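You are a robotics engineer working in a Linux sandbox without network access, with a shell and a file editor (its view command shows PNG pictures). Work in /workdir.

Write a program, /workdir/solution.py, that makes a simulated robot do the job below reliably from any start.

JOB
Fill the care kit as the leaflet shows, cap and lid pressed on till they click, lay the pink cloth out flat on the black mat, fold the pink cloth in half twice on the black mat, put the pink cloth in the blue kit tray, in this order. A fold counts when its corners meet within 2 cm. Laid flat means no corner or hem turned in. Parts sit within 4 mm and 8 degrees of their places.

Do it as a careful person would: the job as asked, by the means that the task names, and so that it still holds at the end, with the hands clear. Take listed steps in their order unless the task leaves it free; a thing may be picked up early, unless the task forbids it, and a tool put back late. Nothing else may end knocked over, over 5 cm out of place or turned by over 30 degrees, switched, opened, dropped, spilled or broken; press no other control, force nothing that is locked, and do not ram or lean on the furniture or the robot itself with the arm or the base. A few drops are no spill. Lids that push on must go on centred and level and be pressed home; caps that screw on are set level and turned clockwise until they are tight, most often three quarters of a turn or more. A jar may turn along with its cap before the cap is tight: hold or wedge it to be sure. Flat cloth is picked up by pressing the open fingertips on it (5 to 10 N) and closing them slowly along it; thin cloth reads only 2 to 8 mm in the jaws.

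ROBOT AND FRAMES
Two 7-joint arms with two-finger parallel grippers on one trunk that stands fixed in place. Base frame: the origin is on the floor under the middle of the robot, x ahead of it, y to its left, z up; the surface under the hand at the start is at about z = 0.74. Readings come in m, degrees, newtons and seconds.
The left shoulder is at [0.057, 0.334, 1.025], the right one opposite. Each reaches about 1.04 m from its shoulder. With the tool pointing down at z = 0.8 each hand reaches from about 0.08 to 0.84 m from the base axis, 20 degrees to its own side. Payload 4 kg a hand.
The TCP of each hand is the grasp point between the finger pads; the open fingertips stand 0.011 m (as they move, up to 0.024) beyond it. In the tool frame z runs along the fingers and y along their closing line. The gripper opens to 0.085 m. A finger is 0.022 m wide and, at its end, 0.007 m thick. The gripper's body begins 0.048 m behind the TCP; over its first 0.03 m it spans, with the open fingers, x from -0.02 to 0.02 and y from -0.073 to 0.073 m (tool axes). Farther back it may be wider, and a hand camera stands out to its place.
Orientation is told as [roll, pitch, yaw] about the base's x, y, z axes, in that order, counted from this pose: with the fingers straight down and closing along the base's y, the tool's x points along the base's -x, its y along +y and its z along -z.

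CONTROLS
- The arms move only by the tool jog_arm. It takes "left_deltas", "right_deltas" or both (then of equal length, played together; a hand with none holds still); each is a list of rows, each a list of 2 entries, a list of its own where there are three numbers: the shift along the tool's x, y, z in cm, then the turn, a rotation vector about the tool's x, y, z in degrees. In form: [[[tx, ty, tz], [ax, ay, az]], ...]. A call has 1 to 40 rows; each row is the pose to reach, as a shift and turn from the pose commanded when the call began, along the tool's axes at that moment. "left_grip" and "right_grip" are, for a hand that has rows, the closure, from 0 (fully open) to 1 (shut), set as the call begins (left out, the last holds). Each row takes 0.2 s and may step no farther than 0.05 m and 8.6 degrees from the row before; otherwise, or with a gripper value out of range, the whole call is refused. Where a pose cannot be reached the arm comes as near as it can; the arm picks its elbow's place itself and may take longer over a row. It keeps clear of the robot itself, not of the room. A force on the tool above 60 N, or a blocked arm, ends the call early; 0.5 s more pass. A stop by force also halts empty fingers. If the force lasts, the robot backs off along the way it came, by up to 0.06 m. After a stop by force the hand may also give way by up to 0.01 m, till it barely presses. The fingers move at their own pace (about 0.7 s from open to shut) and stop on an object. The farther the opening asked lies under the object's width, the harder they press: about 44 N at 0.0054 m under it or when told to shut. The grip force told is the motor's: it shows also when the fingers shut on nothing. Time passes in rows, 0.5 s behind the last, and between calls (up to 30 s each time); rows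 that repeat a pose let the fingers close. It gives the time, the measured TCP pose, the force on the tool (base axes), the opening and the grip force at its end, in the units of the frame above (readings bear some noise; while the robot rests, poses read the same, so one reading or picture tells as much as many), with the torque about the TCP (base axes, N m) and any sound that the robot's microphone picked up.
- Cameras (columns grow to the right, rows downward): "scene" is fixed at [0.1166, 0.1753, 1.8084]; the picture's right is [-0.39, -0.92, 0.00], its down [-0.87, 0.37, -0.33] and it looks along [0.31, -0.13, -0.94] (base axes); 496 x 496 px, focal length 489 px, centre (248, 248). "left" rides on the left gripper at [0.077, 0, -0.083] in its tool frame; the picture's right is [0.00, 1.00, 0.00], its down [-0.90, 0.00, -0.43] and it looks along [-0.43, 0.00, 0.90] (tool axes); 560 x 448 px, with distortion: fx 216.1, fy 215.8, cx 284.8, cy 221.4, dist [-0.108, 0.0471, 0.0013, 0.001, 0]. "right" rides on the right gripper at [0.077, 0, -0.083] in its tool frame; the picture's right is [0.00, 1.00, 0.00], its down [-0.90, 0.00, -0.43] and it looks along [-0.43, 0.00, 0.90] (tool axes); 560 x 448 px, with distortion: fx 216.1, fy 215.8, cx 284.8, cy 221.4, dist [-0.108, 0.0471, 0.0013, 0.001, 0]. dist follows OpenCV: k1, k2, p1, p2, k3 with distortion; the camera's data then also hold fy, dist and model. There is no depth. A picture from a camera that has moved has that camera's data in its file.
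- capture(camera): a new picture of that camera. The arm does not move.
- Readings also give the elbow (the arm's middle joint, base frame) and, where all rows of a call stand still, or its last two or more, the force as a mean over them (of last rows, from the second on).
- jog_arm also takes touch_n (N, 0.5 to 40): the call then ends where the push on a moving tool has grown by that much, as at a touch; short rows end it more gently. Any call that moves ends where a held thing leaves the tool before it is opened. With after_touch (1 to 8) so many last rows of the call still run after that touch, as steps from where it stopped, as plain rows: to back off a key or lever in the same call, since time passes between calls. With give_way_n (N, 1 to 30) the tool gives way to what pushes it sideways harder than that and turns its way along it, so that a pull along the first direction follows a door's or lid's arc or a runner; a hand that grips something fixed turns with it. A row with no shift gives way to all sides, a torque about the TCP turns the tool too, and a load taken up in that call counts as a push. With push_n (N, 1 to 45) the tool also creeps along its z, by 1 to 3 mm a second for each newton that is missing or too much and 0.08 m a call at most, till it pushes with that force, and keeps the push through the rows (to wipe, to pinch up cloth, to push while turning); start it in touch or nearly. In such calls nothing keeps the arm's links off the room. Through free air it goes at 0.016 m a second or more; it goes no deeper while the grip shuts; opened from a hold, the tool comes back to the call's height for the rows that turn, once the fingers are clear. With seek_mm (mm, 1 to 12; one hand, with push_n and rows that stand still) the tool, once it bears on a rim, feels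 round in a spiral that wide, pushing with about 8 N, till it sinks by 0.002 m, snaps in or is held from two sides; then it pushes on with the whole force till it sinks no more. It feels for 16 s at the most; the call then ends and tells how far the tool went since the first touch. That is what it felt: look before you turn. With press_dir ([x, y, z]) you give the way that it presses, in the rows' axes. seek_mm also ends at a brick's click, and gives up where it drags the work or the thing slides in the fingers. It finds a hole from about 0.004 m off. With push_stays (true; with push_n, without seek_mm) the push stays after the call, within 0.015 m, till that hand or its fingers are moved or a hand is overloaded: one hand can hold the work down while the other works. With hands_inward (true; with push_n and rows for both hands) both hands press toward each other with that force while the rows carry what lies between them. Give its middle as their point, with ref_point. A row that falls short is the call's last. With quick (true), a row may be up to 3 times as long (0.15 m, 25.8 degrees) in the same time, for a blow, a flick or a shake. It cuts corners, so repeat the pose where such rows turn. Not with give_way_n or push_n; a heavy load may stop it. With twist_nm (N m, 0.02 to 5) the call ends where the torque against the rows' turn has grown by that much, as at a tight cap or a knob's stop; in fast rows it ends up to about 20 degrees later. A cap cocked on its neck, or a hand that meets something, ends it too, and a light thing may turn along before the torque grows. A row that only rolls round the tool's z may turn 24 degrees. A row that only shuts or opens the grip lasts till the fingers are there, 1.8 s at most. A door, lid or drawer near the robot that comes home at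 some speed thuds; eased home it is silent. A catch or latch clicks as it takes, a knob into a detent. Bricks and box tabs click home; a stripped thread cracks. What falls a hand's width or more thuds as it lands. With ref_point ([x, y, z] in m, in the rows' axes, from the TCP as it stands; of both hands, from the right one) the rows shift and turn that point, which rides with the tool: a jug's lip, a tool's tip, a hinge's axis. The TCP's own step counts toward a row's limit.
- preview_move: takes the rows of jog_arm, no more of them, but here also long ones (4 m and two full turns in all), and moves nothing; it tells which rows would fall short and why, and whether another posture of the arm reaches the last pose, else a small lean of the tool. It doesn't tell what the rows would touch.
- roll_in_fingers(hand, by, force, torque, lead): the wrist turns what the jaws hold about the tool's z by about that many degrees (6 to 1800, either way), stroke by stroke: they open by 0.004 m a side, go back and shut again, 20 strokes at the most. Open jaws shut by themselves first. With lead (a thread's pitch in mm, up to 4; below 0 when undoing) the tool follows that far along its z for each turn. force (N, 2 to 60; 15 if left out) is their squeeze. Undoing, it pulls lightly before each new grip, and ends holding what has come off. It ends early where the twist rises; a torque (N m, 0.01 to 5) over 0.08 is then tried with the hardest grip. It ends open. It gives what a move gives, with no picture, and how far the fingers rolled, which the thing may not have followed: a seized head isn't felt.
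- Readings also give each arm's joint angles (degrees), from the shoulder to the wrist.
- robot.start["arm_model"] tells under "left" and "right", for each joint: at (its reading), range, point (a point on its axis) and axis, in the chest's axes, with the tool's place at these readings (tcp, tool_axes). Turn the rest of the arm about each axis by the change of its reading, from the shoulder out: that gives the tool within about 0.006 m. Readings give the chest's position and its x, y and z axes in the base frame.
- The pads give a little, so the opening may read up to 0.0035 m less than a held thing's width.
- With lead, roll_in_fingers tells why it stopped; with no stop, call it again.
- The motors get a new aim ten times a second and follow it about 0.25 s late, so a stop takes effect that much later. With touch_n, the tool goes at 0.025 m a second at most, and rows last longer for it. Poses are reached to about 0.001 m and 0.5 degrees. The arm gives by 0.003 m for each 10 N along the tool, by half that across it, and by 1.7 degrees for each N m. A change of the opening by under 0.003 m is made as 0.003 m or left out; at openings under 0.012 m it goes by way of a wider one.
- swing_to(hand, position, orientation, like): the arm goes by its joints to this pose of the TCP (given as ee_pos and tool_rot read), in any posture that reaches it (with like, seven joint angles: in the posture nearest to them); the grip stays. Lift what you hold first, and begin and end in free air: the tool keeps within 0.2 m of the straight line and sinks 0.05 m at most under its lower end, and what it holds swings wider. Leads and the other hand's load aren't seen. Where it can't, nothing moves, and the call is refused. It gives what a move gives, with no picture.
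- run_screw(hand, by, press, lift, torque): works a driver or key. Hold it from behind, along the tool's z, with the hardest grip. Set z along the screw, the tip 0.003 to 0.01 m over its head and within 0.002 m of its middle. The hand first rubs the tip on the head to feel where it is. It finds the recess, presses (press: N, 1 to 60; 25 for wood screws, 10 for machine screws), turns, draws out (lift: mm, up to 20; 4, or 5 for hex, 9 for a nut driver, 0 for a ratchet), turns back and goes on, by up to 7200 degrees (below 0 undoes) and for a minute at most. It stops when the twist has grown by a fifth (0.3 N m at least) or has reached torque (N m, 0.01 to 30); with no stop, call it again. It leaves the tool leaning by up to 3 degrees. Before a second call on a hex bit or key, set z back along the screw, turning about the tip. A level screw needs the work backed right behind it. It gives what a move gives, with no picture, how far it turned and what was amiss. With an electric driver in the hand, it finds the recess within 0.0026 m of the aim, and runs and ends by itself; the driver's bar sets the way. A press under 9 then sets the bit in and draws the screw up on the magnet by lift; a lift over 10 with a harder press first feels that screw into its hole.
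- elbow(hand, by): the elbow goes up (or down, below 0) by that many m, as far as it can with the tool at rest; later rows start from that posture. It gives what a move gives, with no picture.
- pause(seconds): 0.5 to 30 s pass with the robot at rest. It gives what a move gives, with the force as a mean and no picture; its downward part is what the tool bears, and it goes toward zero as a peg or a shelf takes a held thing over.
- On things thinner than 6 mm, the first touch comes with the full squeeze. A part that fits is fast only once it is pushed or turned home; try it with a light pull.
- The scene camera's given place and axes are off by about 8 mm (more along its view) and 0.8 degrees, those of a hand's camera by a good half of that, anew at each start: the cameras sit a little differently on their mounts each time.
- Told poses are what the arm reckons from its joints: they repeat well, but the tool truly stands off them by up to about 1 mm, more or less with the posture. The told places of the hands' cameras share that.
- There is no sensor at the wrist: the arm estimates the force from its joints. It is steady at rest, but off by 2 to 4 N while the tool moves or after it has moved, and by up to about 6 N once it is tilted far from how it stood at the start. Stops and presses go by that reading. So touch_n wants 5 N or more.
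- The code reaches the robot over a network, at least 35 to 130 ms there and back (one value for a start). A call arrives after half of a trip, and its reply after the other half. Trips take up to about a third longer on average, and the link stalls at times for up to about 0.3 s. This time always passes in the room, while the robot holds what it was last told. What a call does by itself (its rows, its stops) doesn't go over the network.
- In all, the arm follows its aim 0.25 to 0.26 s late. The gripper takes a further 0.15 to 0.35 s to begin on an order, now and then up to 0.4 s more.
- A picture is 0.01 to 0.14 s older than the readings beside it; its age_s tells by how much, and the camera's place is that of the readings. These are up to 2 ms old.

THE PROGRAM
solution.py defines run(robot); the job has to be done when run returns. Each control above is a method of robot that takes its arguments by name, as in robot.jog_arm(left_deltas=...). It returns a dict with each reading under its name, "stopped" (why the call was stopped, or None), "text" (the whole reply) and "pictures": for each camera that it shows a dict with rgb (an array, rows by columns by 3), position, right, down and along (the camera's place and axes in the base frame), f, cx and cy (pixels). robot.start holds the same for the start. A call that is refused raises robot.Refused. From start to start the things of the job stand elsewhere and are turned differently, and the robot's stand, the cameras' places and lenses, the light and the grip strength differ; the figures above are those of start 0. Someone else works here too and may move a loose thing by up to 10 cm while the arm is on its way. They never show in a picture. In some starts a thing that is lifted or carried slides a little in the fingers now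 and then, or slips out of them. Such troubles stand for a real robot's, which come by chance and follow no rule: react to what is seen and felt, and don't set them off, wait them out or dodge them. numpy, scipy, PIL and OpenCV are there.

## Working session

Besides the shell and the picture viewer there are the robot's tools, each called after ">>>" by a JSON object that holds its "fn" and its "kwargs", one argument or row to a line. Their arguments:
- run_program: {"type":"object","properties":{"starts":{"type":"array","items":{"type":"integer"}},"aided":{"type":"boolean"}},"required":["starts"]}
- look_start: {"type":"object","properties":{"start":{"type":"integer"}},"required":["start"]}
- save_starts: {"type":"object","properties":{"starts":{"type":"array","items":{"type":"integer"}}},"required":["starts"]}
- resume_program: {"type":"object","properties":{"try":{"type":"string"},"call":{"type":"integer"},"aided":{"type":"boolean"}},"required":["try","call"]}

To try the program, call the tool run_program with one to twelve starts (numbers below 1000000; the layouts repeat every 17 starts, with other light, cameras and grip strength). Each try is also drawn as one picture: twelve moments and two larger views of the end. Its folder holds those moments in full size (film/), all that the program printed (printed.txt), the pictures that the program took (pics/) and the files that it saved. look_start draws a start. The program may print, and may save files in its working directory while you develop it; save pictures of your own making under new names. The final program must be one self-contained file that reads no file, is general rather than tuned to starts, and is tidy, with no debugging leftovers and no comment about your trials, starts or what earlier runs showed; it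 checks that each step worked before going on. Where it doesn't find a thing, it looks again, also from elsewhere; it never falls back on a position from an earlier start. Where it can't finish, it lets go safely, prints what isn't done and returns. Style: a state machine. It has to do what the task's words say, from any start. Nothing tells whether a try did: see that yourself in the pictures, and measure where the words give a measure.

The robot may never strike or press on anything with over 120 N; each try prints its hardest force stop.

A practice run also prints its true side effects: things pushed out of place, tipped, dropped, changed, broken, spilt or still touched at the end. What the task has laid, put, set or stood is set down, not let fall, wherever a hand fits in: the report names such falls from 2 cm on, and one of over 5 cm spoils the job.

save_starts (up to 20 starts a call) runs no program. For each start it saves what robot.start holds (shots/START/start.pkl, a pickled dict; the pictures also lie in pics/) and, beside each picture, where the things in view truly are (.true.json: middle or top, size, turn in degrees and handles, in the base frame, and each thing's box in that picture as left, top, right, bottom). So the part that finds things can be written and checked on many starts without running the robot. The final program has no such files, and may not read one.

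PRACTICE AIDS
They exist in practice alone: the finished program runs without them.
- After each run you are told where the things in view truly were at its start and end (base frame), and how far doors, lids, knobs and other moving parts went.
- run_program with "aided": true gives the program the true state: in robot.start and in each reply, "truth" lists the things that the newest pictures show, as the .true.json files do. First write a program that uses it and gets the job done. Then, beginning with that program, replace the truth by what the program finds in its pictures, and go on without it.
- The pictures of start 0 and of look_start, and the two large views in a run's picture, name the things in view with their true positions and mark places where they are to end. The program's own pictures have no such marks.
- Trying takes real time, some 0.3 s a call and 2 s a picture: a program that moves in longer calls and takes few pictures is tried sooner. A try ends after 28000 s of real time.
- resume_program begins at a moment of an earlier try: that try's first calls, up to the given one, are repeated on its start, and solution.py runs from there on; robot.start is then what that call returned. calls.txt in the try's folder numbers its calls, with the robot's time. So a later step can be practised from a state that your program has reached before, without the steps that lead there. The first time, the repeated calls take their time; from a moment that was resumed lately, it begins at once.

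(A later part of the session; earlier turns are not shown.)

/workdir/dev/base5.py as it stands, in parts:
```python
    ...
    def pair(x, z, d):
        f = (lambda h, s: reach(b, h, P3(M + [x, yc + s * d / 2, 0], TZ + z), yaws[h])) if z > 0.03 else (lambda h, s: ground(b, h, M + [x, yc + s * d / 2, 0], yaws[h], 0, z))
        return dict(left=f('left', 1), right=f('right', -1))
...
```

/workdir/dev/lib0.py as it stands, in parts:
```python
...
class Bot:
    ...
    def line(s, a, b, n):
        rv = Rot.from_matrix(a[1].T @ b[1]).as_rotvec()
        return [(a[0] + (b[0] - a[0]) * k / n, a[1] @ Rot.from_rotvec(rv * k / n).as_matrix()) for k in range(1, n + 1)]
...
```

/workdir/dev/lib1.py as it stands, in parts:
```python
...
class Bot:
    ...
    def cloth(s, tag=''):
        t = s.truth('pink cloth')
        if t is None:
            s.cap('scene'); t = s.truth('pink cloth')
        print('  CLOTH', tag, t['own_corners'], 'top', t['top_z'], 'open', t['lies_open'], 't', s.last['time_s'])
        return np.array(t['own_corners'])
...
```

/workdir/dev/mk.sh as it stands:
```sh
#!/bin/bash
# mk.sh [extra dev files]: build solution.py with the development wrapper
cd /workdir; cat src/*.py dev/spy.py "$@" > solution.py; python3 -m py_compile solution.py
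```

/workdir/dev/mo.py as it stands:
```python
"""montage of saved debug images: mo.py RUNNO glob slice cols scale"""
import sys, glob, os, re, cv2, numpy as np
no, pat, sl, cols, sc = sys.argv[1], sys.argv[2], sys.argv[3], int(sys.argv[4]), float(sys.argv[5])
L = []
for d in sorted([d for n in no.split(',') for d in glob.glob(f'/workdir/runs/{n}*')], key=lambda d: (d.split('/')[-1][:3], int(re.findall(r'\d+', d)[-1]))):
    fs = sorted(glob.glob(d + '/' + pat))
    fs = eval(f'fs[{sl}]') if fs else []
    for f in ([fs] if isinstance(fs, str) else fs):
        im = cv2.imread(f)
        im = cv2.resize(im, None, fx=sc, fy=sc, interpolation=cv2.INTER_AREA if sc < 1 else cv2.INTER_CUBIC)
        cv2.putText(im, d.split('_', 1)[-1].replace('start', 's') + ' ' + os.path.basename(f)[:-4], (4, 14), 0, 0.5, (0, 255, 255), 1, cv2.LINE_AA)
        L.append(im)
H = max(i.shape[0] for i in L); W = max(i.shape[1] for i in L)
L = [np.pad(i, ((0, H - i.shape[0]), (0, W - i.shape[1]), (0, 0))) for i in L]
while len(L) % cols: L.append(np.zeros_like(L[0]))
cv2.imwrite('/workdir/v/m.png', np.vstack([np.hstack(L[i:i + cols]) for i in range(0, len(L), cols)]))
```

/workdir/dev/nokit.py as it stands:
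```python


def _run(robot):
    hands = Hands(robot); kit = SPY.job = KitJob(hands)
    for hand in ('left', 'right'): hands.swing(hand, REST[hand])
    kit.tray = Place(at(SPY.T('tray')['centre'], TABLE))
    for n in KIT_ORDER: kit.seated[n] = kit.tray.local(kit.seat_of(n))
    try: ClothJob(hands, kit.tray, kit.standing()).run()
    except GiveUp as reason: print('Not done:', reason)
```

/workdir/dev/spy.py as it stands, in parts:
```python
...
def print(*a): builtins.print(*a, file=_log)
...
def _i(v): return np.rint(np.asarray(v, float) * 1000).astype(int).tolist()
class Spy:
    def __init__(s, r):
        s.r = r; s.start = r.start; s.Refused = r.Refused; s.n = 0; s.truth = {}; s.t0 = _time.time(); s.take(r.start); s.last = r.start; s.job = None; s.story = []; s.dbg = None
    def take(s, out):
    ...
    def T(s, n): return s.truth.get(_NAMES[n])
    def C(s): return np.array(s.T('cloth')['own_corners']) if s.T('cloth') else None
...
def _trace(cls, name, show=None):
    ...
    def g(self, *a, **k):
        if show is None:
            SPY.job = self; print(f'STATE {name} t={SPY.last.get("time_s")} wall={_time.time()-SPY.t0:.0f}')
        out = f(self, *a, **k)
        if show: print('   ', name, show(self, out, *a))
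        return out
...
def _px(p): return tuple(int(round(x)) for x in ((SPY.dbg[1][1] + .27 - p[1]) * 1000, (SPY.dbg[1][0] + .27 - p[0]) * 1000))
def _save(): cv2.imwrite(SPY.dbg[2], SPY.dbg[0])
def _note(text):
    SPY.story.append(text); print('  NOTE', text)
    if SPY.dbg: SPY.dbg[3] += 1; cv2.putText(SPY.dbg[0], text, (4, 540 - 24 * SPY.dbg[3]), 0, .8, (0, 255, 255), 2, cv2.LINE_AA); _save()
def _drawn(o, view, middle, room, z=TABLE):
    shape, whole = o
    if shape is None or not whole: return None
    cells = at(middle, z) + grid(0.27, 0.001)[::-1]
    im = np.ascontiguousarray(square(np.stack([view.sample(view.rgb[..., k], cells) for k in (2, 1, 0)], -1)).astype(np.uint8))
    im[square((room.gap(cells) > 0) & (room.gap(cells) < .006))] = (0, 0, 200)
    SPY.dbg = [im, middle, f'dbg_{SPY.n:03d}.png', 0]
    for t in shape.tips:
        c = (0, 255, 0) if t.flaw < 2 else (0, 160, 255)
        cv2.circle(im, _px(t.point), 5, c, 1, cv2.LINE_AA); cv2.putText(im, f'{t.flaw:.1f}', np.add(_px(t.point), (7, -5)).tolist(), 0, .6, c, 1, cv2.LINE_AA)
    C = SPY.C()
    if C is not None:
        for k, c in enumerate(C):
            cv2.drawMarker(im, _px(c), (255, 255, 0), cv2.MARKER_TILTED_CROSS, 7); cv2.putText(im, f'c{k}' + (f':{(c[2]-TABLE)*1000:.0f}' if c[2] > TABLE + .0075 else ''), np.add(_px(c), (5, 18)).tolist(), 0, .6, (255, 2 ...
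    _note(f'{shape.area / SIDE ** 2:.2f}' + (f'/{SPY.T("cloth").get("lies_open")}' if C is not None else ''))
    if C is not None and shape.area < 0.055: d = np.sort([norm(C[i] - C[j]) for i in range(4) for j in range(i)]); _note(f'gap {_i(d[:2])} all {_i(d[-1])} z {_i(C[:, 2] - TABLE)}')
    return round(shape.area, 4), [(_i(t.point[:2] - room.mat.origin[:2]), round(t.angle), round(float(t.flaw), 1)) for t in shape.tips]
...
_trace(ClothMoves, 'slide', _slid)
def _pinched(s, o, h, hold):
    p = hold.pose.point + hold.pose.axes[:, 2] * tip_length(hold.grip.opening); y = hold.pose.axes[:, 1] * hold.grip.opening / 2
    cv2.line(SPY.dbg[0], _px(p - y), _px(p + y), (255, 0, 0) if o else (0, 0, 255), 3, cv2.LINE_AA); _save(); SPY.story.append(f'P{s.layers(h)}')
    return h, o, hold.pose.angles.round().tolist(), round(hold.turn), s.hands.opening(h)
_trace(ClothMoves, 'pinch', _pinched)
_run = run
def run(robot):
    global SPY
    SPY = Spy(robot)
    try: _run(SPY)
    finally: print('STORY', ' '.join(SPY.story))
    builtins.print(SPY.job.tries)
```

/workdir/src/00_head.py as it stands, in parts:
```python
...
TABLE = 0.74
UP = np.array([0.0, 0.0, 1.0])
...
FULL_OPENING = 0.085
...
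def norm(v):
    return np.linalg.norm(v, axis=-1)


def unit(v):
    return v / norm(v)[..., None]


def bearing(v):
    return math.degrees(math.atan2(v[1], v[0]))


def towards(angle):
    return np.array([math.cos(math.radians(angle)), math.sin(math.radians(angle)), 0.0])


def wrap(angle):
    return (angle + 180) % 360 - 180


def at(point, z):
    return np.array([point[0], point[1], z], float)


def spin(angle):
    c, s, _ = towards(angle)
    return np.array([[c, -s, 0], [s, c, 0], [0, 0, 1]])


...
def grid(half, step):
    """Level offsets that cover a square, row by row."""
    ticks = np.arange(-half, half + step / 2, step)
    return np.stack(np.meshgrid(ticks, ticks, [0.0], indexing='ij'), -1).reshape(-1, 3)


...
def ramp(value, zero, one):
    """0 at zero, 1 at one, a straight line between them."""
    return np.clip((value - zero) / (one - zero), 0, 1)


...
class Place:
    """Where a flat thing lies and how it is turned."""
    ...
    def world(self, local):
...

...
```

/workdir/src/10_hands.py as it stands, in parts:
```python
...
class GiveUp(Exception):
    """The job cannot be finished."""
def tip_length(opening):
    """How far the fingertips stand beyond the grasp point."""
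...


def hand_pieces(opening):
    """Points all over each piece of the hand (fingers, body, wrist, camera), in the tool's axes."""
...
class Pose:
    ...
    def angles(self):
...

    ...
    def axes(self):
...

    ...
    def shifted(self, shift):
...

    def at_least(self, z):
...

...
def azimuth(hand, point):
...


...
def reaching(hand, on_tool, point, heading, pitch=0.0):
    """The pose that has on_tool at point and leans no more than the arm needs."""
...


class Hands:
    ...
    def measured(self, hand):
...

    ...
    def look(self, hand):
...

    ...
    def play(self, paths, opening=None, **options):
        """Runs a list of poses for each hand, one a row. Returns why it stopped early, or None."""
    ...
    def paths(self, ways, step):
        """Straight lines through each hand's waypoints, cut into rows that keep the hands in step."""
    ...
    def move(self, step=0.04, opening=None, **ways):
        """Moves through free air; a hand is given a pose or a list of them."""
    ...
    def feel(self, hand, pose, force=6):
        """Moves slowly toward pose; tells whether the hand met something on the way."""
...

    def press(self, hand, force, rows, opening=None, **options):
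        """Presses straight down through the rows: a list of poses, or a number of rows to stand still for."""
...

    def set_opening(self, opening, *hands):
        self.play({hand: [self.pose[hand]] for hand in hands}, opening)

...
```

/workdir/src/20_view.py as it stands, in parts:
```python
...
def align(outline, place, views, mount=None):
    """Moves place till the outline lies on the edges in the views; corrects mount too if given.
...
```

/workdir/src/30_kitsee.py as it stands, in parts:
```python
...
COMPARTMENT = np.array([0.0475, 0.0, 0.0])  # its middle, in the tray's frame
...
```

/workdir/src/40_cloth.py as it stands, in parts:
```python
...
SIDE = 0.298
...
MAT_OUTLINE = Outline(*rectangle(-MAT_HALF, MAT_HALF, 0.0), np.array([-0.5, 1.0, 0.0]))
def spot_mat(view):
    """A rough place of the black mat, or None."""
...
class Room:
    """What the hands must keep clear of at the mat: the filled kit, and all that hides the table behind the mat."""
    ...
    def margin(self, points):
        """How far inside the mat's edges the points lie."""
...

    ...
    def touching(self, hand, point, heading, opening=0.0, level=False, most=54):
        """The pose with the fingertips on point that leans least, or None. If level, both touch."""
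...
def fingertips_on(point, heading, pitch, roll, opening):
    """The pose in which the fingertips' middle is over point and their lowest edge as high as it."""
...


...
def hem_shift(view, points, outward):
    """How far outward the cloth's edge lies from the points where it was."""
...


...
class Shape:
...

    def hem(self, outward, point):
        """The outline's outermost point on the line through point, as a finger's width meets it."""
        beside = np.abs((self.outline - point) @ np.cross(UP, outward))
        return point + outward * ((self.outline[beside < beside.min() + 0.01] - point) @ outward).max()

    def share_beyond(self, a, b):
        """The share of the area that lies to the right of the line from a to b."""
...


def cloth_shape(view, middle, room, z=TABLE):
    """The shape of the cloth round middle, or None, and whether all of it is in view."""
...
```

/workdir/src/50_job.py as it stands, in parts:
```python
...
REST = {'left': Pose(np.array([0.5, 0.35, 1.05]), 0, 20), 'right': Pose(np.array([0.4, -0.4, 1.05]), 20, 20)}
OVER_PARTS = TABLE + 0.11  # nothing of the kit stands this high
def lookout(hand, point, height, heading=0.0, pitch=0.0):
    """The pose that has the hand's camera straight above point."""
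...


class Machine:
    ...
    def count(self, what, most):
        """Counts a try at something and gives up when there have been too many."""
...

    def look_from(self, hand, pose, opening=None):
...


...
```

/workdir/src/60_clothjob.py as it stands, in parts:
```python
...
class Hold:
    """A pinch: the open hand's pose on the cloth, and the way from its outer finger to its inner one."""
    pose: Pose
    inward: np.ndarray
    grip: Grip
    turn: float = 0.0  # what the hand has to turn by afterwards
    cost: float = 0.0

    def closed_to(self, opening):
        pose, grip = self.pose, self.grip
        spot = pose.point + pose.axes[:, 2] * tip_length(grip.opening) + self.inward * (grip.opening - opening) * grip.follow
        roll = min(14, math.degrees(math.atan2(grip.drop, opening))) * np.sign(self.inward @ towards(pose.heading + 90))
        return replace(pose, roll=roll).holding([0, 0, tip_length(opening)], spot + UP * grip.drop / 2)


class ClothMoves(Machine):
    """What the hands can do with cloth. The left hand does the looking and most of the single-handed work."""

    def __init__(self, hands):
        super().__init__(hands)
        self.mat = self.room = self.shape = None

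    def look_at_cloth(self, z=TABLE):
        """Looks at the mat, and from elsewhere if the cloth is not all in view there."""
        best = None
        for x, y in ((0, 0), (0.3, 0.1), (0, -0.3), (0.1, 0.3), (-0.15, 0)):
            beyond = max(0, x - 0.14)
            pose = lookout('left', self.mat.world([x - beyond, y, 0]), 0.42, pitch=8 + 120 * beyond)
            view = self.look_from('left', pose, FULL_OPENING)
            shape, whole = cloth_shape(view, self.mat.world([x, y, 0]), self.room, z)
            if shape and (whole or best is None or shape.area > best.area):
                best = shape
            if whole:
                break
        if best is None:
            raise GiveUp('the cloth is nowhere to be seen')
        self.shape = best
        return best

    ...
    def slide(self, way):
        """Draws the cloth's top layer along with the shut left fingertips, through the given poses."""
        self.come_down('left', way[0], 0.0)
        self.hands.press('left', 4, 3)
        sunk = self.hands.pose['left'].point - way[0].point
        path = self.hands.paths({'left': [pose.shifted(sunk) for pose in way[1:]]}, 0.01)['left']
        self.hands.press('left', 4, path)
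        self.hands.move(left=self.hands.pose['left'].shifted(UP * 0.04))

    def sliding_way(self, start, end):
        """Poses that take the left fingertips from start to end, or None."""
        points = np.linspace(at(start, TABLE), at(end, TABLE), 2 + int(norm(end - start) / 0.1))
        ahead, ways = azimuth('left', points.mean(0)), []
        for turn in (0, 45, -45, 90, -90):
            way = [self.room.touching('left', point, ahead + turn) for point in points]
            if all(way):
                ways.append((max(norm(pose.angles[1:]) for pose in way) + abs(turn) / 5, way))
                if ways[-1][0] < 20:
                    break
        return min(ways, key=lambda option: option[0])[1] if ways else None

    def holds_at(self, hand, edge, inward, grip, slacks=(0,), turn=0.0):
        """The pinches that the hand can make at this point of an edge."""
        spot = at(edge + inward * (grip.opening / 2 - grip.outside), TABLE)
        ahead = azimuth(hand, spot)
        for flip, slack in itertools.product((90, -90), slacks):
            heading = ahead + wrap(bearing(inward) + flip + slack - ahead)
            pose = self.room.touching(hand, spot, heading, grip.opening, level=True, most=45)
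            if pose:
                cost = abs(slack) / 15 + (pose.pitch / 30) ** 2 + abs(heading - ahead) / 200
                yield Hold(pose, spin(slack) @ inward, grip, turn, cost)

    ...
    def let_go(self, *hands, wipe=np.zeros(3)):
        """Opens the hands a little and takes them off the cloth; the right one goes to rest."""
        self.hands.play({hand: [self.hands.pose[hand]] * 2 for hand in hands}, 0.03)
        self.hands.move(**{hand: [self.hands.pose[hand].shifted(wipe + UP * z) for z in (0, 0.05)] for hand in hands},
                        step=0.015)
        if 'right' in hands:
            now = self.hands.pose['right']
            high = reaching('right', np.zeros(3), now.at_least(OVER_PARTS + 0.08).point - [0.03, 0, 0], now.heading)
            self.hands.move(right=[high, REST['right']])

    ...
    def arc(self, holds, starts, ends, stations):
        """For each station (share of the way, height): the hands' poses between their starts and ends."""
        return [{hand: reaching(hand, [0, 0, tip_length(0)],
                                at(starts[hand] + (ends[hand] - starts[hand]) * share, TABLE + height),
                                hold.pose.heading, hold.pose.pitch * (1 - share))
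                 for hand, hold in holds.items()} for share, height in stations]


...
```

View /workdir/v/m.png

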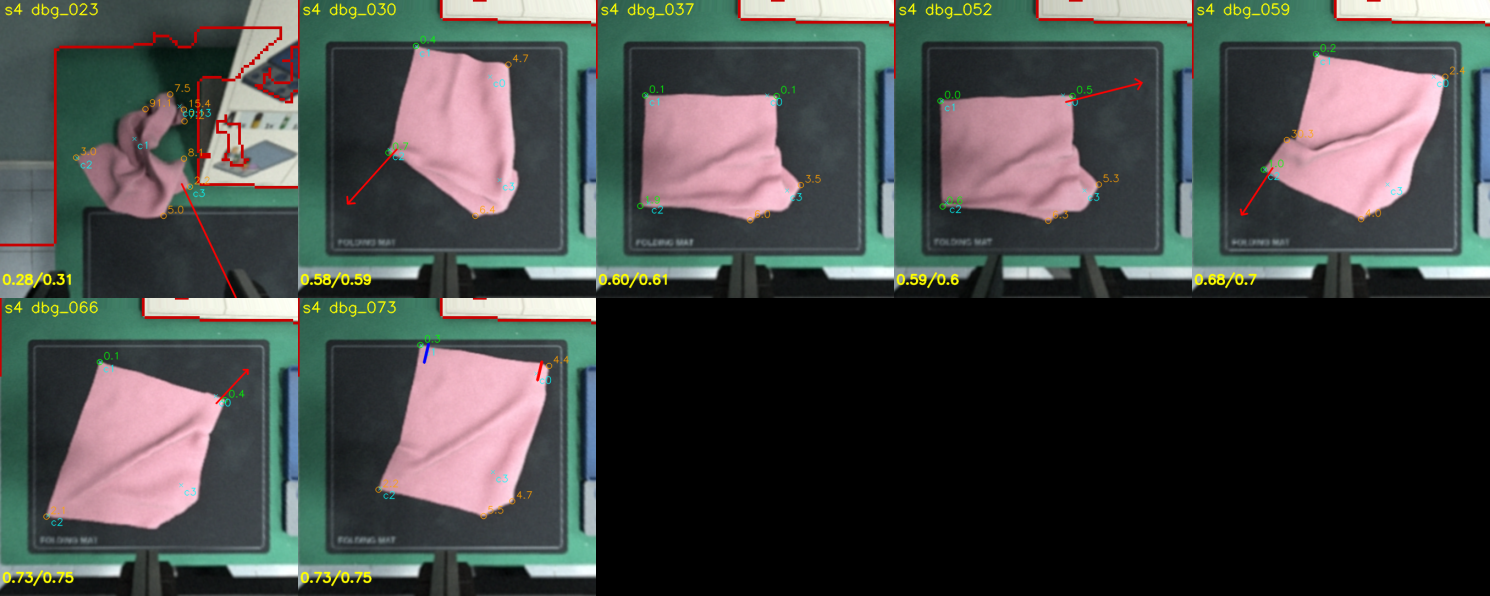

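```bash
cd /workdir; python3 - <<'E'
p='src/10_hands.py'; s=open(p).read()
s=s.replace('''    def set_opening(self, opening, *hands):''','''    def bear_down(self, paths, opening=None):
        """Aims the hands at poses within the table, so that the arms' give sets the force on it."""
        self.play(paths, opening)
        if not self.reading['stopped']:
            self.pose.update({hand: path[-1] for hand, path in paths.items()})

    def set_opening(self, opening, *hands):''')
open(p,'w').write(s)
E
cat > src/60_clothmoves.py <<'E'


@dataclass(frozen=True)
class Grip:
    """A way to pinch cloth at its edge: the inner finger pins it, the outer one ploughs the edge up into a ridge."""
    opening: float
    outside: float  # how far from the edge the outer finger starts
    roll: float  # lowers the outer finger to the mat while the inner one stands on the cloth


ONE_LAYER = Grip(0.044, 0.004, 0.5)
TWO_LAYERS = Grip(0.046, 0.003, 2.0)
FOUR_LAYERS = Grip(0.048, 0.005, 4.5)
INSET = 0.014  # from a corner to the middle of the fingers that hold it
FLAP = 0.031  # how much cloth lies between the shut fingertips and the edge that they hold


@dataclass(frozen=True, eq=False)
class Hold:
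    """A pinch: the open hand's pose on the cloth, and the way from its outer finger to its inner one."""
    pose: Pose
    inward: np.ndarray
    grip: Grip
    cost: float = 0.0
    turn: float = 0.0  # what the hand has to turn by afterwards

    def closed_to(self, opening, z):
        """The pose at this opening that leaves the inner finger where it was, with the fingertips at height z."""
        pose, grip = self.pose, self.grip
        spot = pose.point + pose.axes[:, 2] * tip_length(grip.opening) + self.inward * (grip.opening - opening) / 2
        roll = grip.roll * np.sign(self.inward @ towards(pose.heading + 90))
        return fingertips_on(at(spot, z), pose.heading, pose.pitch, roll, opening)


class ClothMoves(Machine):
    """What the hands can do with cloth. The left hand does the looking and most of the single-handed work."""

    def __init__(self, hands):
        super().__init__(hands)
        self.mat = self.room = self.shape = None

    def look_at_cloth(self, z=TABLE):
        """Looks at the mat, and from elsewhere if the cloth is not all in view there."""
        best = None
        for x, y in ((0, 0), (0.3, 0.1), (0, -0.3), (0.1, 0.3), (-0.15, 0)):
            beyond = max(0, x - 0.14)
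            pose = lookout('left', self.mat.world([x - beyond, y, 0]), 0.42, pitch=8 + 120 * beyond)
            view = self.look_from('left', pose, FULL_OPENING)
            shape, whole = cloth_shape(view, self.mat.world([x, y, 0]), self.room, z)
            if shape and (whole or best is None or shape.area > best.area):
                best = shape
            if whole:
                break
        if best is None:
            raise GiveUp('the cloth is nowhere to be seen')
        self.shape = best
        return best

    def come_down(self, hand, pose, opening):
        """Brings the hand over the cloth and down to a little above pose."""
        now, back = self.hands.pose[hand], -pose.axes[:, 2]
        above = pose.shifted(back * 0.05 + UP * 0.02)
        high = reaching(hand, np.zeros(3), above.at_least(OVER_PARTS + 0.04).point, pose.heading, pose.pitch)
        way = [high] if now.point[2] > OVER_PARTS else [now.at_least(TABLE + 0.06)]
        self.hands.move(**{hand: way + [above, pose.shifted(UP * 0.016)]}, opening=opening)

    def slide(self, way):
        """Draws the cloth's top layer along with the shut left fingertips, through the given poses."""
        self.come_down('left', way[0], 0.0)
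        self.hands.move(left=way[0].shifted(UP * 0.004), step=0.006)
        self.hands.press('left', 4, 3)
        sunk = self.hands.pose['left'].point - way[0].point
        path = self.hands.paths({'left': [pose.shifted(sunk) for pose in way[1:]]}, 0.01)['left']
        self.hands.press('left', 4, path)
        self.hands.move(left=self.hands.pose['left'].shifted(UP * 0.04))

    def sliding_way(self, start, end):
        """Poses that take the left fingertips from start to end, or None."""
        points = np.linspace(at(start, TABLE), at(end, TABLE), 2 + int(norm(end - start) / 0.1))
        ahead, ways = azimuth('left', points.mean(0)), []
        for turn in (0, 45, -45, 90, -90):
            way = [self.room.touching('left', point, ahead + turn) for point in points]
            if all(way):
                ways.append((max(norm(pose.angles[1:]) for pose in way) + abs(turn) / 5, way))
                if ways[-1][0] < 20:
                    break
        return min(ways, key=lambda option: option[0])[1] if ways else None

    def holds_at(self, hand, edge, inward, grip, slacks=(0,)):
        """The pinches that the hand can make at this point of an edge."""
        for flip, slack in itertools.product((90, -90), slacks):
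            closing = spin(slack) @ inward
            spot = at(edge + closing * (grip.opening / 2 - grip.outside - 0.011 * abs(towards(slack)[1])), TABLE)
            ahead = azimuth(hand, spot)
            heading = ahead + wrap(bearing(closing) + flip - ahead)
            pose = self.room.touching(hand, spot, heading, grip.opening, level=True, most=45)
            if pose:
                yield Hold(pose, closing, grip, abs(slack) / 15 + (pose.pitch / 30) ** 2 + abs(heading - ahead) / 200)

    def best_hold(self, hand, edge, inward, grip):
        return min(self.holds_at(hand, edge, inward, grip, (0, 12, -12)), key=lambda hold: hold.cost, default=None)

    def pinch(self, holds):
        """Presses the open fingertips down and closes them step by step. Tells whether all hands hold cloth."""
        def bear_down(opening, depths, shut=False):
            self.hands.bear_down({hand: [hold.closed_to(opening, levels[hand] - depth) for depth in depths]
                                  for hand, hold in holds.items()}, 0.0 if shut else opening)

        widest = max(hold.grip.opening for hold in holds.values())
        levels = dict.fromkeys(holds, TABLE)
        for hand, hold in holds.items():
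            self.come_down(hand, hold.closed_to(widest, TABLE), widest)
        bear_down(widest, (-0.009, -0.003, 0.002, 0.005, 0.005))
        for hand, hold in holds.items():
            levels[hand] += self.hands.measured(hand).point[2] - hold.closed_to(widest, TABLE).point[2]
        for opening in np.arange(widest - 0.006, 0.0115, -0.006):
            bear_down(opening, [0.004])
        bear_down(0.004, [0.002] * 3, shut=True)
        bear_down(0.004, [-0.003] * 2, shut=True)
        return self.holding(*holds)

    def holding(self, *hands):
        return all(self.hands.opening(hand) > 0.0003 for hand in hands)

    def let_go(self, *hands, wipe=np.zeros(3)):
        """Opens the hands a little and takes them off the cloth; the right one goes to rest."""
        self.hands.play({hand: [self.hands.pose[hand]] * 2 for hand in hands}, 0.03)
        self.hands.move(**{hand: [self.hands.pose[hand].shifted(wipe + UP * z) for z in (0, 0.05)] for hand in hands},
                        step=0.015)
        if 'right' in hands:
            now = self.hands.pose['right']
            high = reaching('right', np.zeros(3), now.at_least(OVER_PARTS + 0.08).point - [0.03, 0, 0], now.heading)
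            self.hands.move(right=[high, REST['right']])

    def carry(self, stations, step):
        self.hands.move(**{hand: [station[hand] for station in stations] for hand in stations[0]}, step=step)

    def arc(self, holds, starts, ends, stations):
        """For each station (share of the way, height): the hands' poses between their starts and ends."""
        return [{hand: reaching(hand, [0, 0, tip_length(0)],
                                at(starts[hand] + (ends[hand] - starts[hand]) * share, TABLE + height),
                                hold.pose.heading, hold.pose.pitch * (1 - share))
                 for hand, hold in holds.items()} for share, height in stations]

    def corner_hold(self, hand, tip, hem, side, goal):
        """The best pinch at a corner, whose hem must then be turned to point toward goal, or None."""
        turn = wrap(goal - bearing(hem))
        normal = unit(side - (side @ hem) * hem)
        ends = [azimuth(hand, self.mat.world([x, -0.13 * goal / 90, 0])) for x in (-0.2, 0.12)]
        options = [replace(hold, turn=turn, cost=hold.cost + extra)
                   for inward, along, extra in ((normal, hem, 0.0), (hem, normal, ALONG_COST))
                   for hold in self.holds_at(hand, tip.point + INSET * along, inward, ONE_LAYER, (0, 15, -15))
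                   if max(abs(hold.pose.heading + turn - end) for end in ends) < 135]
        return min(options, key=lambda hold: hold.cost, default=None)

    def pair_holds(self, first, second):
        """Holds for both hands at two tips that follow each other counterclockwise, or None."""
        ends, plans = [(first, first.ahead, first.behind), (second, second.behind, second.ahead)], []
        body = np.vstack(hand_pieces(ONE_LAYER.opening))[::3]
        for left, right in (ends, ends[::-1]):
            if left[0].point[1] > right[0].point[1] - 0.05:
                holds = {'left': self.corner_hold('left', *left, -90), 'right': self.corner_hold('right', *right, 90)}
                if all(holds.values()):
                    one, other = (hold.pose.point + body @ hold.pose.axes.T for hold in holds.values())
                    plans += [holds] * bool(norm(one[:, None] - other).min() > 0.07)
        return min(plans, key=lambda holds: sum(hold.cost for hold in holds.values()), default=None)

    def pair_pose(self, headings, middle, gap, angle=90.0):
        """Both hands' poses with their fingertips gap apart round middle, the left one toward angle."""
        return {hand: reaching(hand, [0, 0, tip_length(0)], middle + side * gap / 2 * towards(angle), headings[hand])
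                for hand, side in (('left', 1), ('right', -1))}

    def lay(self, holds):
        """Lifts the cloth by both holds, pulls its hem taut and lays it down away from the robot."""
        if not self.pinch(holds):
            return self.let_go(*holds)
        left, right = (self.hands.pose[hand].tip for hand in ('left', 'right'))
        gap, top = norm(left - right), self.mat.world([-0.21, LAY_Y, 0.33])
        stations = []
        for share, rise in ((0, 0.12), (0.25, 0.45), (0.5, 0.7), (0.75, 0.9), (1, 1)):
            headings = {hand: hold.pose.heading + share * hold.turn for hand, hold in holds.items()}
            middle = at((left + right) / 2 * (1 - share) + top * share, TABLE + 0.33 * rise)
            stations.append(self.pair_pose(headings, middle, gap, 90 + (1 - share) * (bearing(left - right) - 90)))
        self.carry(stations, 0.035)
        self.hands.feel('left', self.hands.pose['left'].shifted(towards(90) * max(0.01, 0.29 - gap)), 5)
        gap = norm(self.hands.pose['left'].tip - self.hands.pose['right'].tip) - 0.006
        self.carry([self.pair_pose(headings, self.mat.world([x, LAY_Y, z]), gap)
                    for x, z in ((-0.21, 0.33), (-0.21, 0.275), (-0.08, 0.14), (0.07, 0.03), (0.105, 0.025), (0.1, 0.009))], 0.025)
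        flipped = holds['left'].inward @ spin(-holds['left'].turn) @ towards(0) > 0.5
        self.let_go('left', 'right', wipe=towards(0) * 0.012 * flipped)


ALONG_COST = 2.0
LAY_Y = -0.015
E
cat > src/61_clothjob.py <<'E'


class ClothJob(ClothMoves):
    """Lays the cloth flat, folds it twice and puts it in the tray."""

    def __init__(self, hands, tray, standing):
        super().__init__(hands)
        self.tray, self.standing = tray, standing
        self.history = []  # what was done to spread the cloth, and where
        self.corners = None  # of the cloth before the last fold

    # ---- finding the mat and the cloth

    def begin(self):
        self.hands.move(right=[self.hands.pose['right'].at_least(OVER_PARTS + 0.05), REST['right']])
        return self.calibrate

    def find_mat(self):
        for spot in ((0.48, 0.2), (0.4, 0.05), (0.55, 0.35), (0.6, 0.1)):
            view = self.look_from('left', lookout('left', spot, 0.48, pitch=10))
            self.mat = spot_mat(view)
            if self.mat:
                return view
        raise GiveUp('the mat is nowhere to be seen')

    def calibrate(self):
        """Finds how the left camera sits on its hand, and what stands behind the mat."""
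        self.count('calibrate', 3)
        views = [self.find_mat()]
        ahead = azimuth('left', self.mat.origin)
        for x, y, height, heading, pitch in ((0, 0, 0.26, ahead + 90, 0), (-0.03, 0, 0.26, ahead - 90, 0),
                                             (0, 0, 0.42, 0, 8), (0.08, -0.1, 0.42, 0, 25), (0.12, 0.15, 0.42, 0, 28)):
            views.append(self.look_from('left', lookout('left', self.mat.world([x, y, 0]), height, heading, pitch)))
        self.mat, mount, share = align(MAT_OUTLINE, self.mat, views, self.hands.mounts['left'])
        if share < 0.6:
            return self.calibrate
        self.hands.mounts['left'] = mount
        self.room = Room(self.mat, views, self.tray, self.standing)
        return self.inspect

    # ---- laying it flat

    def inspect(self):
        """Decides what the cloth needs next."""
        self.count('spread', MOST_SPREADS)
        shape = self.look_at_cloth()
        if shape.area > 0.072 and self.room.margin(shape.outline).min() > -0.02:
            if shape.is_flat():
                return self.fold_once
            if self.since('pinch') < 2:
                return self.touch_up
        return self.spread

    def tried(self, what, point):
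        """How often this was done near point lately."""
        return sum(done == what and norm(where - point) < 0.03 for done, where in self.history[-6:])

    def since(self, what):
        """How many other things were done since this was last done."""
        return sum(1 for _ in itertools.takewhile(lambda entry: entry[0] != what, self.history[::-1]))

    def spread(self):
        """Lays the cloth down by two neighbouring corners, or draws a corner out if no two are at hand."""
        shape, pairs = self.shape, []
        for first, second in itertools.permutations([tip for tip in shape.tips if tip.angle < 130], 2):
            span, beyond = second.point - first.point, shape.share_beyond(first.point, second.point)
            if 0.17 < norm(span) < 0.32 and beyond < 0.3:
                cost = (min(first.flaw, 5) + min(second.flaw, 5) + 10 * beyond + 2 * ramp(norm(span), 0.26, 0.17)
                        + abs(unit(span)[0]) ** 2 + self.tried('miss', first.point) + self.tried('miss', second.point))
                pairs.append((cost, first, second))
        plans = [(cost + sum(hold.cost for hold in holds.values()) / 3, first, second, holds)
                 for cost, first, second in sorted(pairs, key=lambda pair: pair[0])[:5]
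                 for holds in [self.pair_holds(first, second)] if holds]
        cost, first, second, holds = min(plans, key=lambda plan: plan[0], default=(math.inf, None, None, None))
        if cost > 6 + 2.5 * self.since('pinch') + 4 * (shape.area > 0.06) or self.room.margin(shape.middle) < 0.03:
            return self.draw_out
        self.history += [('miss', first.point), ('miss', second.point), ('pinch', shape.middle)]
        self.lay(holds)
        return self.inspect

    def draw_out(self):
        """Draws the most corner-like tip over the mat, so that the cloth trails out behind it."""
        shape, options = self.shape, []
        ends = self.mat.world(grid(0.18, 0.02))
        ends = ends[(ends[:, 0] < self.mat.origin[0] + 0.15) & (self.room.margin(ends) > 0.025)]
        for tip in shape.tips:
            start = tip.point + DRAW_INSET * unit(tip.ahead + tip.behind)
            way, length = unit(ends - start + 1e-9), norm(ends - start)
            outward = unit(unit(tip.point - shape.middle) - 0.5 * unit(tip.ahead + tip.behind))
            middles = shape.middle + way * np.maximum(length - 0.06, 0)[:, None]
            cost = (min(tip.flaw, 5) + 5 * (1 - way @ outward) + 4 * ramp(length, 0.14, 0.0)
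                    + 25 * norm(middles - self.mat.world([-0.01, -0.02, 0])) + 3 * self.tried('draw', tip.point))
            options.append((cost.min(), start, ends[cost.argmin()], tip))
        for _, start, end, tip in sorted(options, key=lambda option: option[0]):
            way = self.sliding_way(start, end)
            if way:
                self.history += [('draw', end + tip.point - start)]
                self.slide(way)
                return self.inspect
        raise GiveUp('the cloth is out of reach')

    def touch_up(self):
        """Draws the cloth away from where it falls most short of a square, which unrolls what is tucked under there."""
        away = -self.shape.worst_side()
        start = self.shape.hem(away, self.shape.middle) - away * 0.05
        way = self.sliding_way(start, start + away * 0.05)
        self.history += [('draw', start)]
        if way:
            self.slide(way)
        return self.inspect

    # ---- folding it

    def fold_once(self):
        """Both hands carry the near corners onto the far ones."""
        self.corners = near_right, far_right, far_left, near_left = self.shape.corners()
        across = unit(near_left - near_right)
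        inward = np.cross(across, UP)
        edges = {'left': near_left - across * INSET, 'right': near_right + across * INSET}
        holds = {hand: self.best_hold(hand, self.shape.hem(-inward, edge), inward, ONE_LAYER) for hand, edge in edges.items()}
        if not all(holds.values()):
            return self.spread
        if not self.pinch(holds):
            self.let_go(*holds)
            return self.inspect
        starts = {hand: self.hands.pose[hand].tip for hand in holds}
        ends = {'left': far_left - across * INSET - inward * FLAP, 'right': far_right + across * INSET - inward * FLAP}
        self.carry(self.arc(holds, starts, ends, ((0.12, 0.05), (0.4, 0.1))), 0.025)
        view = self.hands.look('left')
        for hand, first, last in (('left', 0.08, 0.3), ('right', 0.7, 0.92)):
            ends[hand] += inward * hem_shift(view, far_left + np.linspace(first, last, 9)[:, None] * (far_right - far_left), inward)
        self.carry(self.arc(holds, starts, ends, ((0.7, 0.09), (0.95, 0.04), (1, 0.009))), 0.02)
        self.let_go('left', 'right', wipe=inward * 0.012)
        return self.check_once

    def check_once(self):
        self.look_at_cloth(TABLE + 0.003)
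        return self.fold_twice

    def fold_twice(self):
        """The left hand carries the right end onto the left one."""
        self.corners = near_right, far_right, far_left, near_left = self.shape.corners()
        inward = unit(near_left + far_left - near_right - far_right)
        holds = {'left': self.best_hold('left', self.shape.hem(-inward, (near_right + far_right) / 2), inward, TWO_LAYERS)}
        self.pinch(holds)
        starts = {'left': self.hands.pose['left'].tip}
        ends = {'left': (far_left + near_left) / 2 - inward * (FLAP + 0.002)}
        self.carry(self.arc(holds, starts, ends, ((0.12, 0.045), (0.4, 0.09))), 0.02)
        view = self.hands.look('left')
        ends['left'] += inward * hem_shift(view, far_left + np.linspace(0.2, 0.8, 9)[:, None] * (near_left - far_left), inward)
        self.carry(self.arc(holds, starts, ends, ((0.7, 0.08), (0.95, 0.04), (1, 0.012))), 0.02)
        self.let_go('left', wipe=inward * 0.015)
        return self.check_twice

    def check_twice(self):
        self.look_at_cloth(TABLE + 0.005)
        return self.stow

    # ---- putting it in the tray

    def stow(self):
        """Draws the folded cloth by its last fold over the tray's rim, so that its layers never hang free."""
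        near_right, far_right, *_ = self.shape.corners()
        inward = np.cross(UP, unit(far_right - near_right))
        end = self.tray.world(COMPARTMENT + [0, -0.045, 0])
        hand = 'left' if end[1] + near_right[1] > 0 else 'right'
        if hand == 'right':
            self.hands.move(left=REST['left'])
        hold = self.best_hold(hand, self.shape.hem(-inward, (near_right + far_right) / 2), inward, FOUR_LAYERS)
        self.pinch({hand: hold})
        start = self.hands.pose[hand].tip
        way = [at(start - inward * 0.02, TABLE + 0.025), end + [0, 0.19, 0.045], end + [0, 0.03, 0.045], end + UP * 0.018]
        self.carry([{hand: reaching(hand, [0, 0, tip_length(0)], point, hold.pose.heading)} for point in way], 0.015)
        self.let_go(hand)
        return self.check_stowed

    def check_stowed(self):
        spot = self.tray.world(COMPARTMENT)
        view = self.look_from('left', lookout('left', spot + [0, 0.05, 0], 0.36, pitch=8), FULL_OPENING)
        cloth_shape(view, spot, self.room, TABLE + 0.01)

    def recover(self):
        self.hands.set_opening(0.04, 'left', 'right')
        for hand in ('left', 'right'):
            self.hands.move(**{hand: self.hands.pose[hand].at_least(OVER_PARTS + 0.05)})
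        self.hands.move(right=REST['right'])
        return self.inspect


MOST_SPREADS = 9
DRAW_INSET = 0.016
E
rm src/60_clothjob.py
python3 - <<'E'
p='/workdir/src/40_cloth.py'; s=open(p).read()
s=s.replace('''    def hem(self, outward, point):''','''    def shortfalls(self):
        """Points round the whole square that fits best, and how far each lies from the outline."""
        corners = self.corners()
        turn = bearing(corners[1] + corners[2] - corners[0] - corners[3] + np.cross(corners[2] + corners[3] - corners[0] - corners[1], UP))
        place = Place(corners.mean(0), turn)
        local = np.array([(x, y, 0) for x, y in itertools.product((-1, -0.5, 0, 0.5, 1), repeat=2) if max(abs(x), abs(y)) == 1])
        points = place.world(local * SIDE / 2)
        return points, norm(points[:, None] - self.outline).min(1)

    def is_flat(self):
        return self.area > 0.965 * SIDE ** 2 and self.shortfalls()[1].max() < 0.011

    def worst_side(self):
        """The way from the middle to where most is missing."""
        points, missing = self.shortfalls()
        return unit(points[missing.argmax()] - self.middle)

    def hem(self, outward, point):''')
open(p,'w').write(s)
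p='/workdir/dev/spy.py'; s=open(p).read()
a=s.index('def _pinched'); b=s.index("_run = run")
s=s[:a]+'''def _pinched(s, o, holds):
    out = []
    for h, hold in holds.items():
        p = hold.pose.point + hold.pose.axes[:, 2] * tip_length(hold.grip.opening); y = hold.pose.axes[:, 1] * hold.grip.opening / 2
        cv2.line(SPY.dbg[0], _px(p - y), _px(p + y), (255, 0, 0) if s.holding(h) else (0, 0, 255), 2, cv2.LINE_AA); cv2.putText(SPY.dbg[0], h[0], np.add(_px(p), (6, 0)).tolist(), 0, .6, (255, 0, 0), 1, cv2.LINE_AA)
        out.append((h, hold.pose.angles.round().tolist(), round(hold.turn), s.hands.opening(h)))
    _save(); SPY.story.append('P' + '/'.join(f'{s.hands.opening(h) * 1000:.1f}' for h in holds))
    return out
_trace(ClothMoves, 'pinch', _pinched)
_trace(Shape, 'shortfalls', lambda s, o: _i(o[1]))
'''+s[b:]
s=s.replace("    builtins.print(SPY.job.tries)\n","    builtins.print(' '.join(SPY.story)[-300:])\n")
s=s.replace("_note(f'gap {_i(d[:2])} all {_i(d[-1])} z {_i(C[:, 2] - TABLE)}')","_note(f'gap{_i(d[1])}' if shape.area > 0.034 else f'all{_i(d[-1])}')")
s=s.replace("if C is not None and shape.area < 0.055:","if C is not None and SPY.state.startswith('check'):")
s=s.replace("SPY.job = self; print(f'STATE","SPY.job = self; SPY.state = name; print(f'STATE").replace("s.story = [];","s.story = []; s.state = '';")
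s=s.replace("_note(f'{shape.area / SIDE ** 2:.2f}' + (f'/{SPY.T(\"cloth\").get(\"lies_open\")}' if C is not None else ''))","_note(f'{shape.area / SIDE ** 2 * 100:.0f}'); print('    open', SPY.T('cloth') and SPY.T('cloth').get('lies_open'))")
open(p,'w').write(s)
E
dev/mk.sh dev/nokit.py
```

```text
(no output)
```

>>> {"fn": "run_program", "kwargs": {
  "starts": [4,7,13],
  "aided": true
}}

```text
start 4: the program ran to its end; ended at 268 s after 121 calls; force stops 0; side effects: none; picture: runs/046_start4/film.png
truly, at the start (base frame, m): blue mist bottle middle [0.667, -0.325, 0.784], turned 26.0 degrees; red dust blower middle [0.36, -0.464, 0.784], turned -122.0 degrees; silver polish tin middle [0.509, -0.419, 0.755], turned -106.0 degrees; brown dropper bottle middle [0.722, -0.363, 0.774], turned 138.0 degrees; green swab tube middle [0.343, -0.313, 0.773], turned 98.0 degrees; yellow port brush middle [0.407, -0.317, 0.77], turned -125.0 degrees; orange pump cap middle [0.391, -0.373, 0.754], turned 13.0 degrees; purple tin lid middle [0.433, -0.427, 0.745], turned 180.0 degrees; pink cloth middle [0.724, 0.288, 0.76], its own corners [[0.809, 0.225, 0.753], [0.75, 0.307, 0.741], [0.715, 0.411, 0.741], [0.663, 0.206, 0.741]], 31% lying open; black mat top [0.432, 0.18, 0.74], turned -90.0 degrees; kit case top [0.472, -0.16, 0.744], turned -90.0 degrees; blue kit tray middle [0.425, -0.16, 0.752], turned -90.0 degrees; care kit leaflet middle [0.756, -0.023, 0.873], turned -92.0 degrees; pocketed middle frame middle [0.447, -0.575, 0.756], turned -90.0 degrees
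truly, at the end (base frame, m): blue mist bottle middle [0.667, -0.325, 0.784], turned 26.0 degrees; red dust blower middle [0.36, -0.464, 0.784], turned -122.0 degrees; silver polish tin middle [0.509, -0.419, 0.755], turned -106.0 degrees; brown dropper bottle middle [0.722, -0.363, 0.774], turned 138.0 degrees; green swab tube middle [0.343, -0.313, 0.773], turned 98.0 degrees; yellow port brush middle [0.407, -0.317, 0.77], turned -125.0 degrees; orange pump cap middle [0.391, -0.373, 0.754], turned 13.0 degrees; purple tin lid middle [0.433, -0.427, 0.745], turned 180.0 degrees; pink cloth middle [0.428, 0.18, 0.742], its own corners [[0.284, 0.262, 0.741], [0.569, 0.269, 0.751], [0.568, 0.04, 0.753], [0.283, 0.046, 0.743]], 86% lying open; black mat top [0.432, 0.18, 0.74], turned -90.0 degrees; kit case top [0.472, -0.16, 0.744], turned -90.0 degrees; pocketed middle frame middle [0.447, -0.575, 0.756], turned -90.0 degrees; care kit leaflet middle [0.756, -0.023, 0.873], turned -92.0 degrees; wide parts rest middle [0.447, -0.625, 0.746], turned -90.0 degrees; blue kit tray middle [0.425, -0.16, 0.752], turned -90.0 degrees; copper backed screen middle [0.447, -0.675, 0.754], turned -90.0 degrees
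28 S 62 P3.1/4.4 67 S 67 P0.0/2.0 64 S 77 P2.0/2.0 86 S 84 S 82 P4.1/2.0

start 7: the program ran to its end; ended at 274 s after 130 calls; force stops 0; side effects: none; picture: runs/046_start7/film.png
truly, at the start (base frame, m): blue mist bottle middle [0.324, -0.234, 0.784], turned 68.0 degrees; red dust blower middle [0.413, -0.37, 0.784], turned -85.0 degrees; silver polish tin middle [0.631, -0.389, 0.755], turned -41.0 degrees; brown dropper bottle middle [0.426, -0.211, 0.774], turned -167.0 degrees; green swab tube middle [0.523, -0.308, 0.773], turned 111.0 degrees; yellow port brush middle [0.483, -0.362, 0.77], turned 118.0 degrees; orange pump cap middle [0.473, -0.301, 0.754], turned 45.0 degrees; purple tin lid middle [0.547, -0.244, 0.745], turned 81.0 degrees; pink cloth middle [0.862, 0.345, 0.761], its own corners [[0.897, 0.233, 0.752], [0.886, 0.343, 0.741], [0.912, 0.476, 0.741], [0.768, 0.304, 0.741]], 31% lying open; black mat top [0.482, 0.28, 0.74], turned -90.0 degrees; kit case top [0.522, -0.06, 0.744], turned -90.0 degrees; blue kit tray middle [0.475, -0.06, 0.752], turned -90.0 degrees; pocketed middle frame middle [0.497, -0.475, 0.756], turned -90.0 degrees; care kit leaflet middle [0.788, -0.079, 0.873], turned -89.0 degrees; wide parts rest middle [0.497, -0.525, 0.746], turned -90.0 degrees; copper backed screen middle [0.497, -0.575, 0.754], turned -90.0 degrees
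truly, at the end (base frame, m): blue mist bottle middle [0.324, -0.234, 0.784], turned 68.0 degrees; red dust blower middle [0.413, -0.37, 0.784], turned -85.0 degrees; silver polish tin middle [0.631, -0.389, 0.755], turned -41.0 degrees; brown dropper bottle middle [0.426, -0.211, 0.774], turned -167.0 degrees; green swab tube middle [0.523, -0.308, 0.773], turned 111.0 degrees; yellow port brush middle [0.483, -0.362, 0.77], turned 118.0 degrees; orange pump cap middle [0.473, -0.301, 0.754], turned 45.0 degrees; purple tin lid middle [0.547, -0.244, 0.745], turned 81.0 degrees; pink cloth middle [0.492, 0.284, 0.741], its own corners [[0.641, 0.433, 0.741], [0.349, 0.427, 0.748], [0.35, 0.135, 0.741], [0.625, 0.14, 0.744]], 99% lying open; black mat top [0.482, 0.28, 0.74], turned -90.0 degrees; kit case top [0.522, -0.06, 0.744], turned -90.0 degrees; pocketed middle frame middle [0.497, -0.475, 0.756], turned -90.0 degrees; wide parts rest middle [0.497, -0.525, 0.746], turned -90.0 degrees; copper backed screen middle [0.497, -0.575, 0.754], turned -90.0 degrees; black loudspeaker middle [0.455, -0.661, 0.756], turned -90.0 degrees; small parts rest middle [0.497, -0.683, 0.746], turned -90.0 degrees
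31 S P2.1/2.1 84 S 83 S 83 P2.5/2.1 86 S 87 S 85 P2.1/2.9 95 S

start 13: the program ran to its end; ended at 339 s after 146 calls; force stops 0; side effects: none; picture: runs/046_start13/film.png
truly, at the start (base frame, m): blue mist bottle middle [0.414, -0.303, 0.784], turned -168.0 degrees; red dust blower middle [0.722, -0.327, 0.784], turned 10.0 degrees; silver polish tin middle [0.465, -0.237, 0.755], turned -38.0 degrees; brown dropper bottle middle [0.58, -0.281, 0.774], turned -66.0 degrees; green swab tube middle [0.382, -0.113, 0.773], turned -156.0 degrees; yellow port brush middle [0.647, -0.263, 0.77], turned -47.0 degrees; orange pump cap middle [0.575, -0.377, 0.754], turned -152.0 degrees; purple tin lid middle [0.489, -0.345, 0.745], turned 131.0 degrees; pink cloth middle [0.9, 0.337, 0.762], its own corners [[0.965, 0.258, 0.758], [0.909, 0.336, 0.74], [0.902, 0.441, 0.758], [0.836, 0.232, 0.741]], 30% lying open; black mat top [0.582, 0.28, 0.74], turned -90.0 degrees; kit case top [0.622, -0.06, 0.744], turned -90.0 degrees; blue kit tray middle [0.575, -0.06, 0.752], turned -90.0 degrees; pocketed middle frame middle [0.597, -0.475, 0.756], turned -90.0 degrees; wide parts rest middle [0.597, -0.525, 0.746], turned -90.0 degrees; copper backed screen middle [0.597, -0.575, 0.754], turned -90.0 degrees
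truly, at the end (base frame, m): blue mist bottle middle [0.414, -0.303, 0.784], turned -168.0 degrees; red dust blower middle [0.722, -0.327, 0.784], turned 10.0 degrees; silver polish tin middle [0.465, -0.237, 0.755], turned -38.0 degrees; brown dropper bottle middle [0.58, -0.281, 0.774], turned -66.0 degrees; green swab tube middle [0.382, -0.113, 0.773], turned -156.0 degrees; yellow port brush middle [0.647, -0.263, 0.77], turned -47.0 degrees; orange pump cap middle [0.575, -0.377, 0.754], turned -152.0 degrees; purple tin lid middle [0.489, -0.345, 0.745], turned 131.0 degrees; pink cloth middle [0.588, 0.265, 0.742], its own corners [[0.441, 0.124, 0.741], [0.464, 0.419, 0.741], [0.677, 0.403, 0.746], [0.669, 0.117, 0.749]], 86% lying open; black mat top [0.582, 0.28, 0.74], turned -90.0 degrees; kit case top [0.622, -0.06, 0.744], turned -90.0 degrees; pocketed middle frame middle [0.597, -0.475, 0.756], turned -90.0 degrees; wide parts rest middle [0.597, -0.525, 0.746], turned -90.0 degrees; copper backed screen middle [0.597, -0.575, 0.754], turned -90.0 degrees; black loudspeaker middle [0.555, -0.661, 0.756], turned -90.0 degrees; care kit leaflet middle [0.873, -0.004, 0.873], turned -79.0 degrees
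30 S 64 P2.3/2.3 86 S 86 S 86 P2.1/2.1 80 P6.5/2.1 76 P3.6/2.1 76 P2.1/2.3 81 P11.7/11.2
```

```bash
cd /workdir; python3 dev/mo.py 046 'dbg*' ':' 7 0.48; grep -c "stopped\|Interr" runs/046*/log.txt; grep -h "stopped\|Interr" runs/046*/log.txt | sed 's/.*stopped/stopped/' | cut -c1-110 | sort | uniq -c
```

```text
runs/046_start13/log.txt:7
runs/046_start4/log.txt:5
runs/046_start7/log.txt:3
      1 stopped in row 1 (left hand): the held thing left the tool; the commanded pose is now the measured one
      1 stopped in row 1 (right hand): the held thing left the tool; the commanded pose is now the measured one
      2 stopped in row 10 (left hand): the force on the tool changed by as much as was asked; the commanded pose now l
      1 stopped in row 2 (left hand): the held thing left the tool; the commanded pose is now the measured one
      1 stopped in row 3 (left hand): the force on the tool changed by as much as was asked; the commanded pose now li
      4 stopped in row 4 (left hand): the force on the tool changed by as much as was asked; the commanded pose now li
      4 stopped in row 5 (left hand): the force on the tool changed by as much as was asked; the commanded pose now li
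      1 stopped in row 6 (left hand): the force on the tool changed by as much as was asked; the commanded pose now li
```

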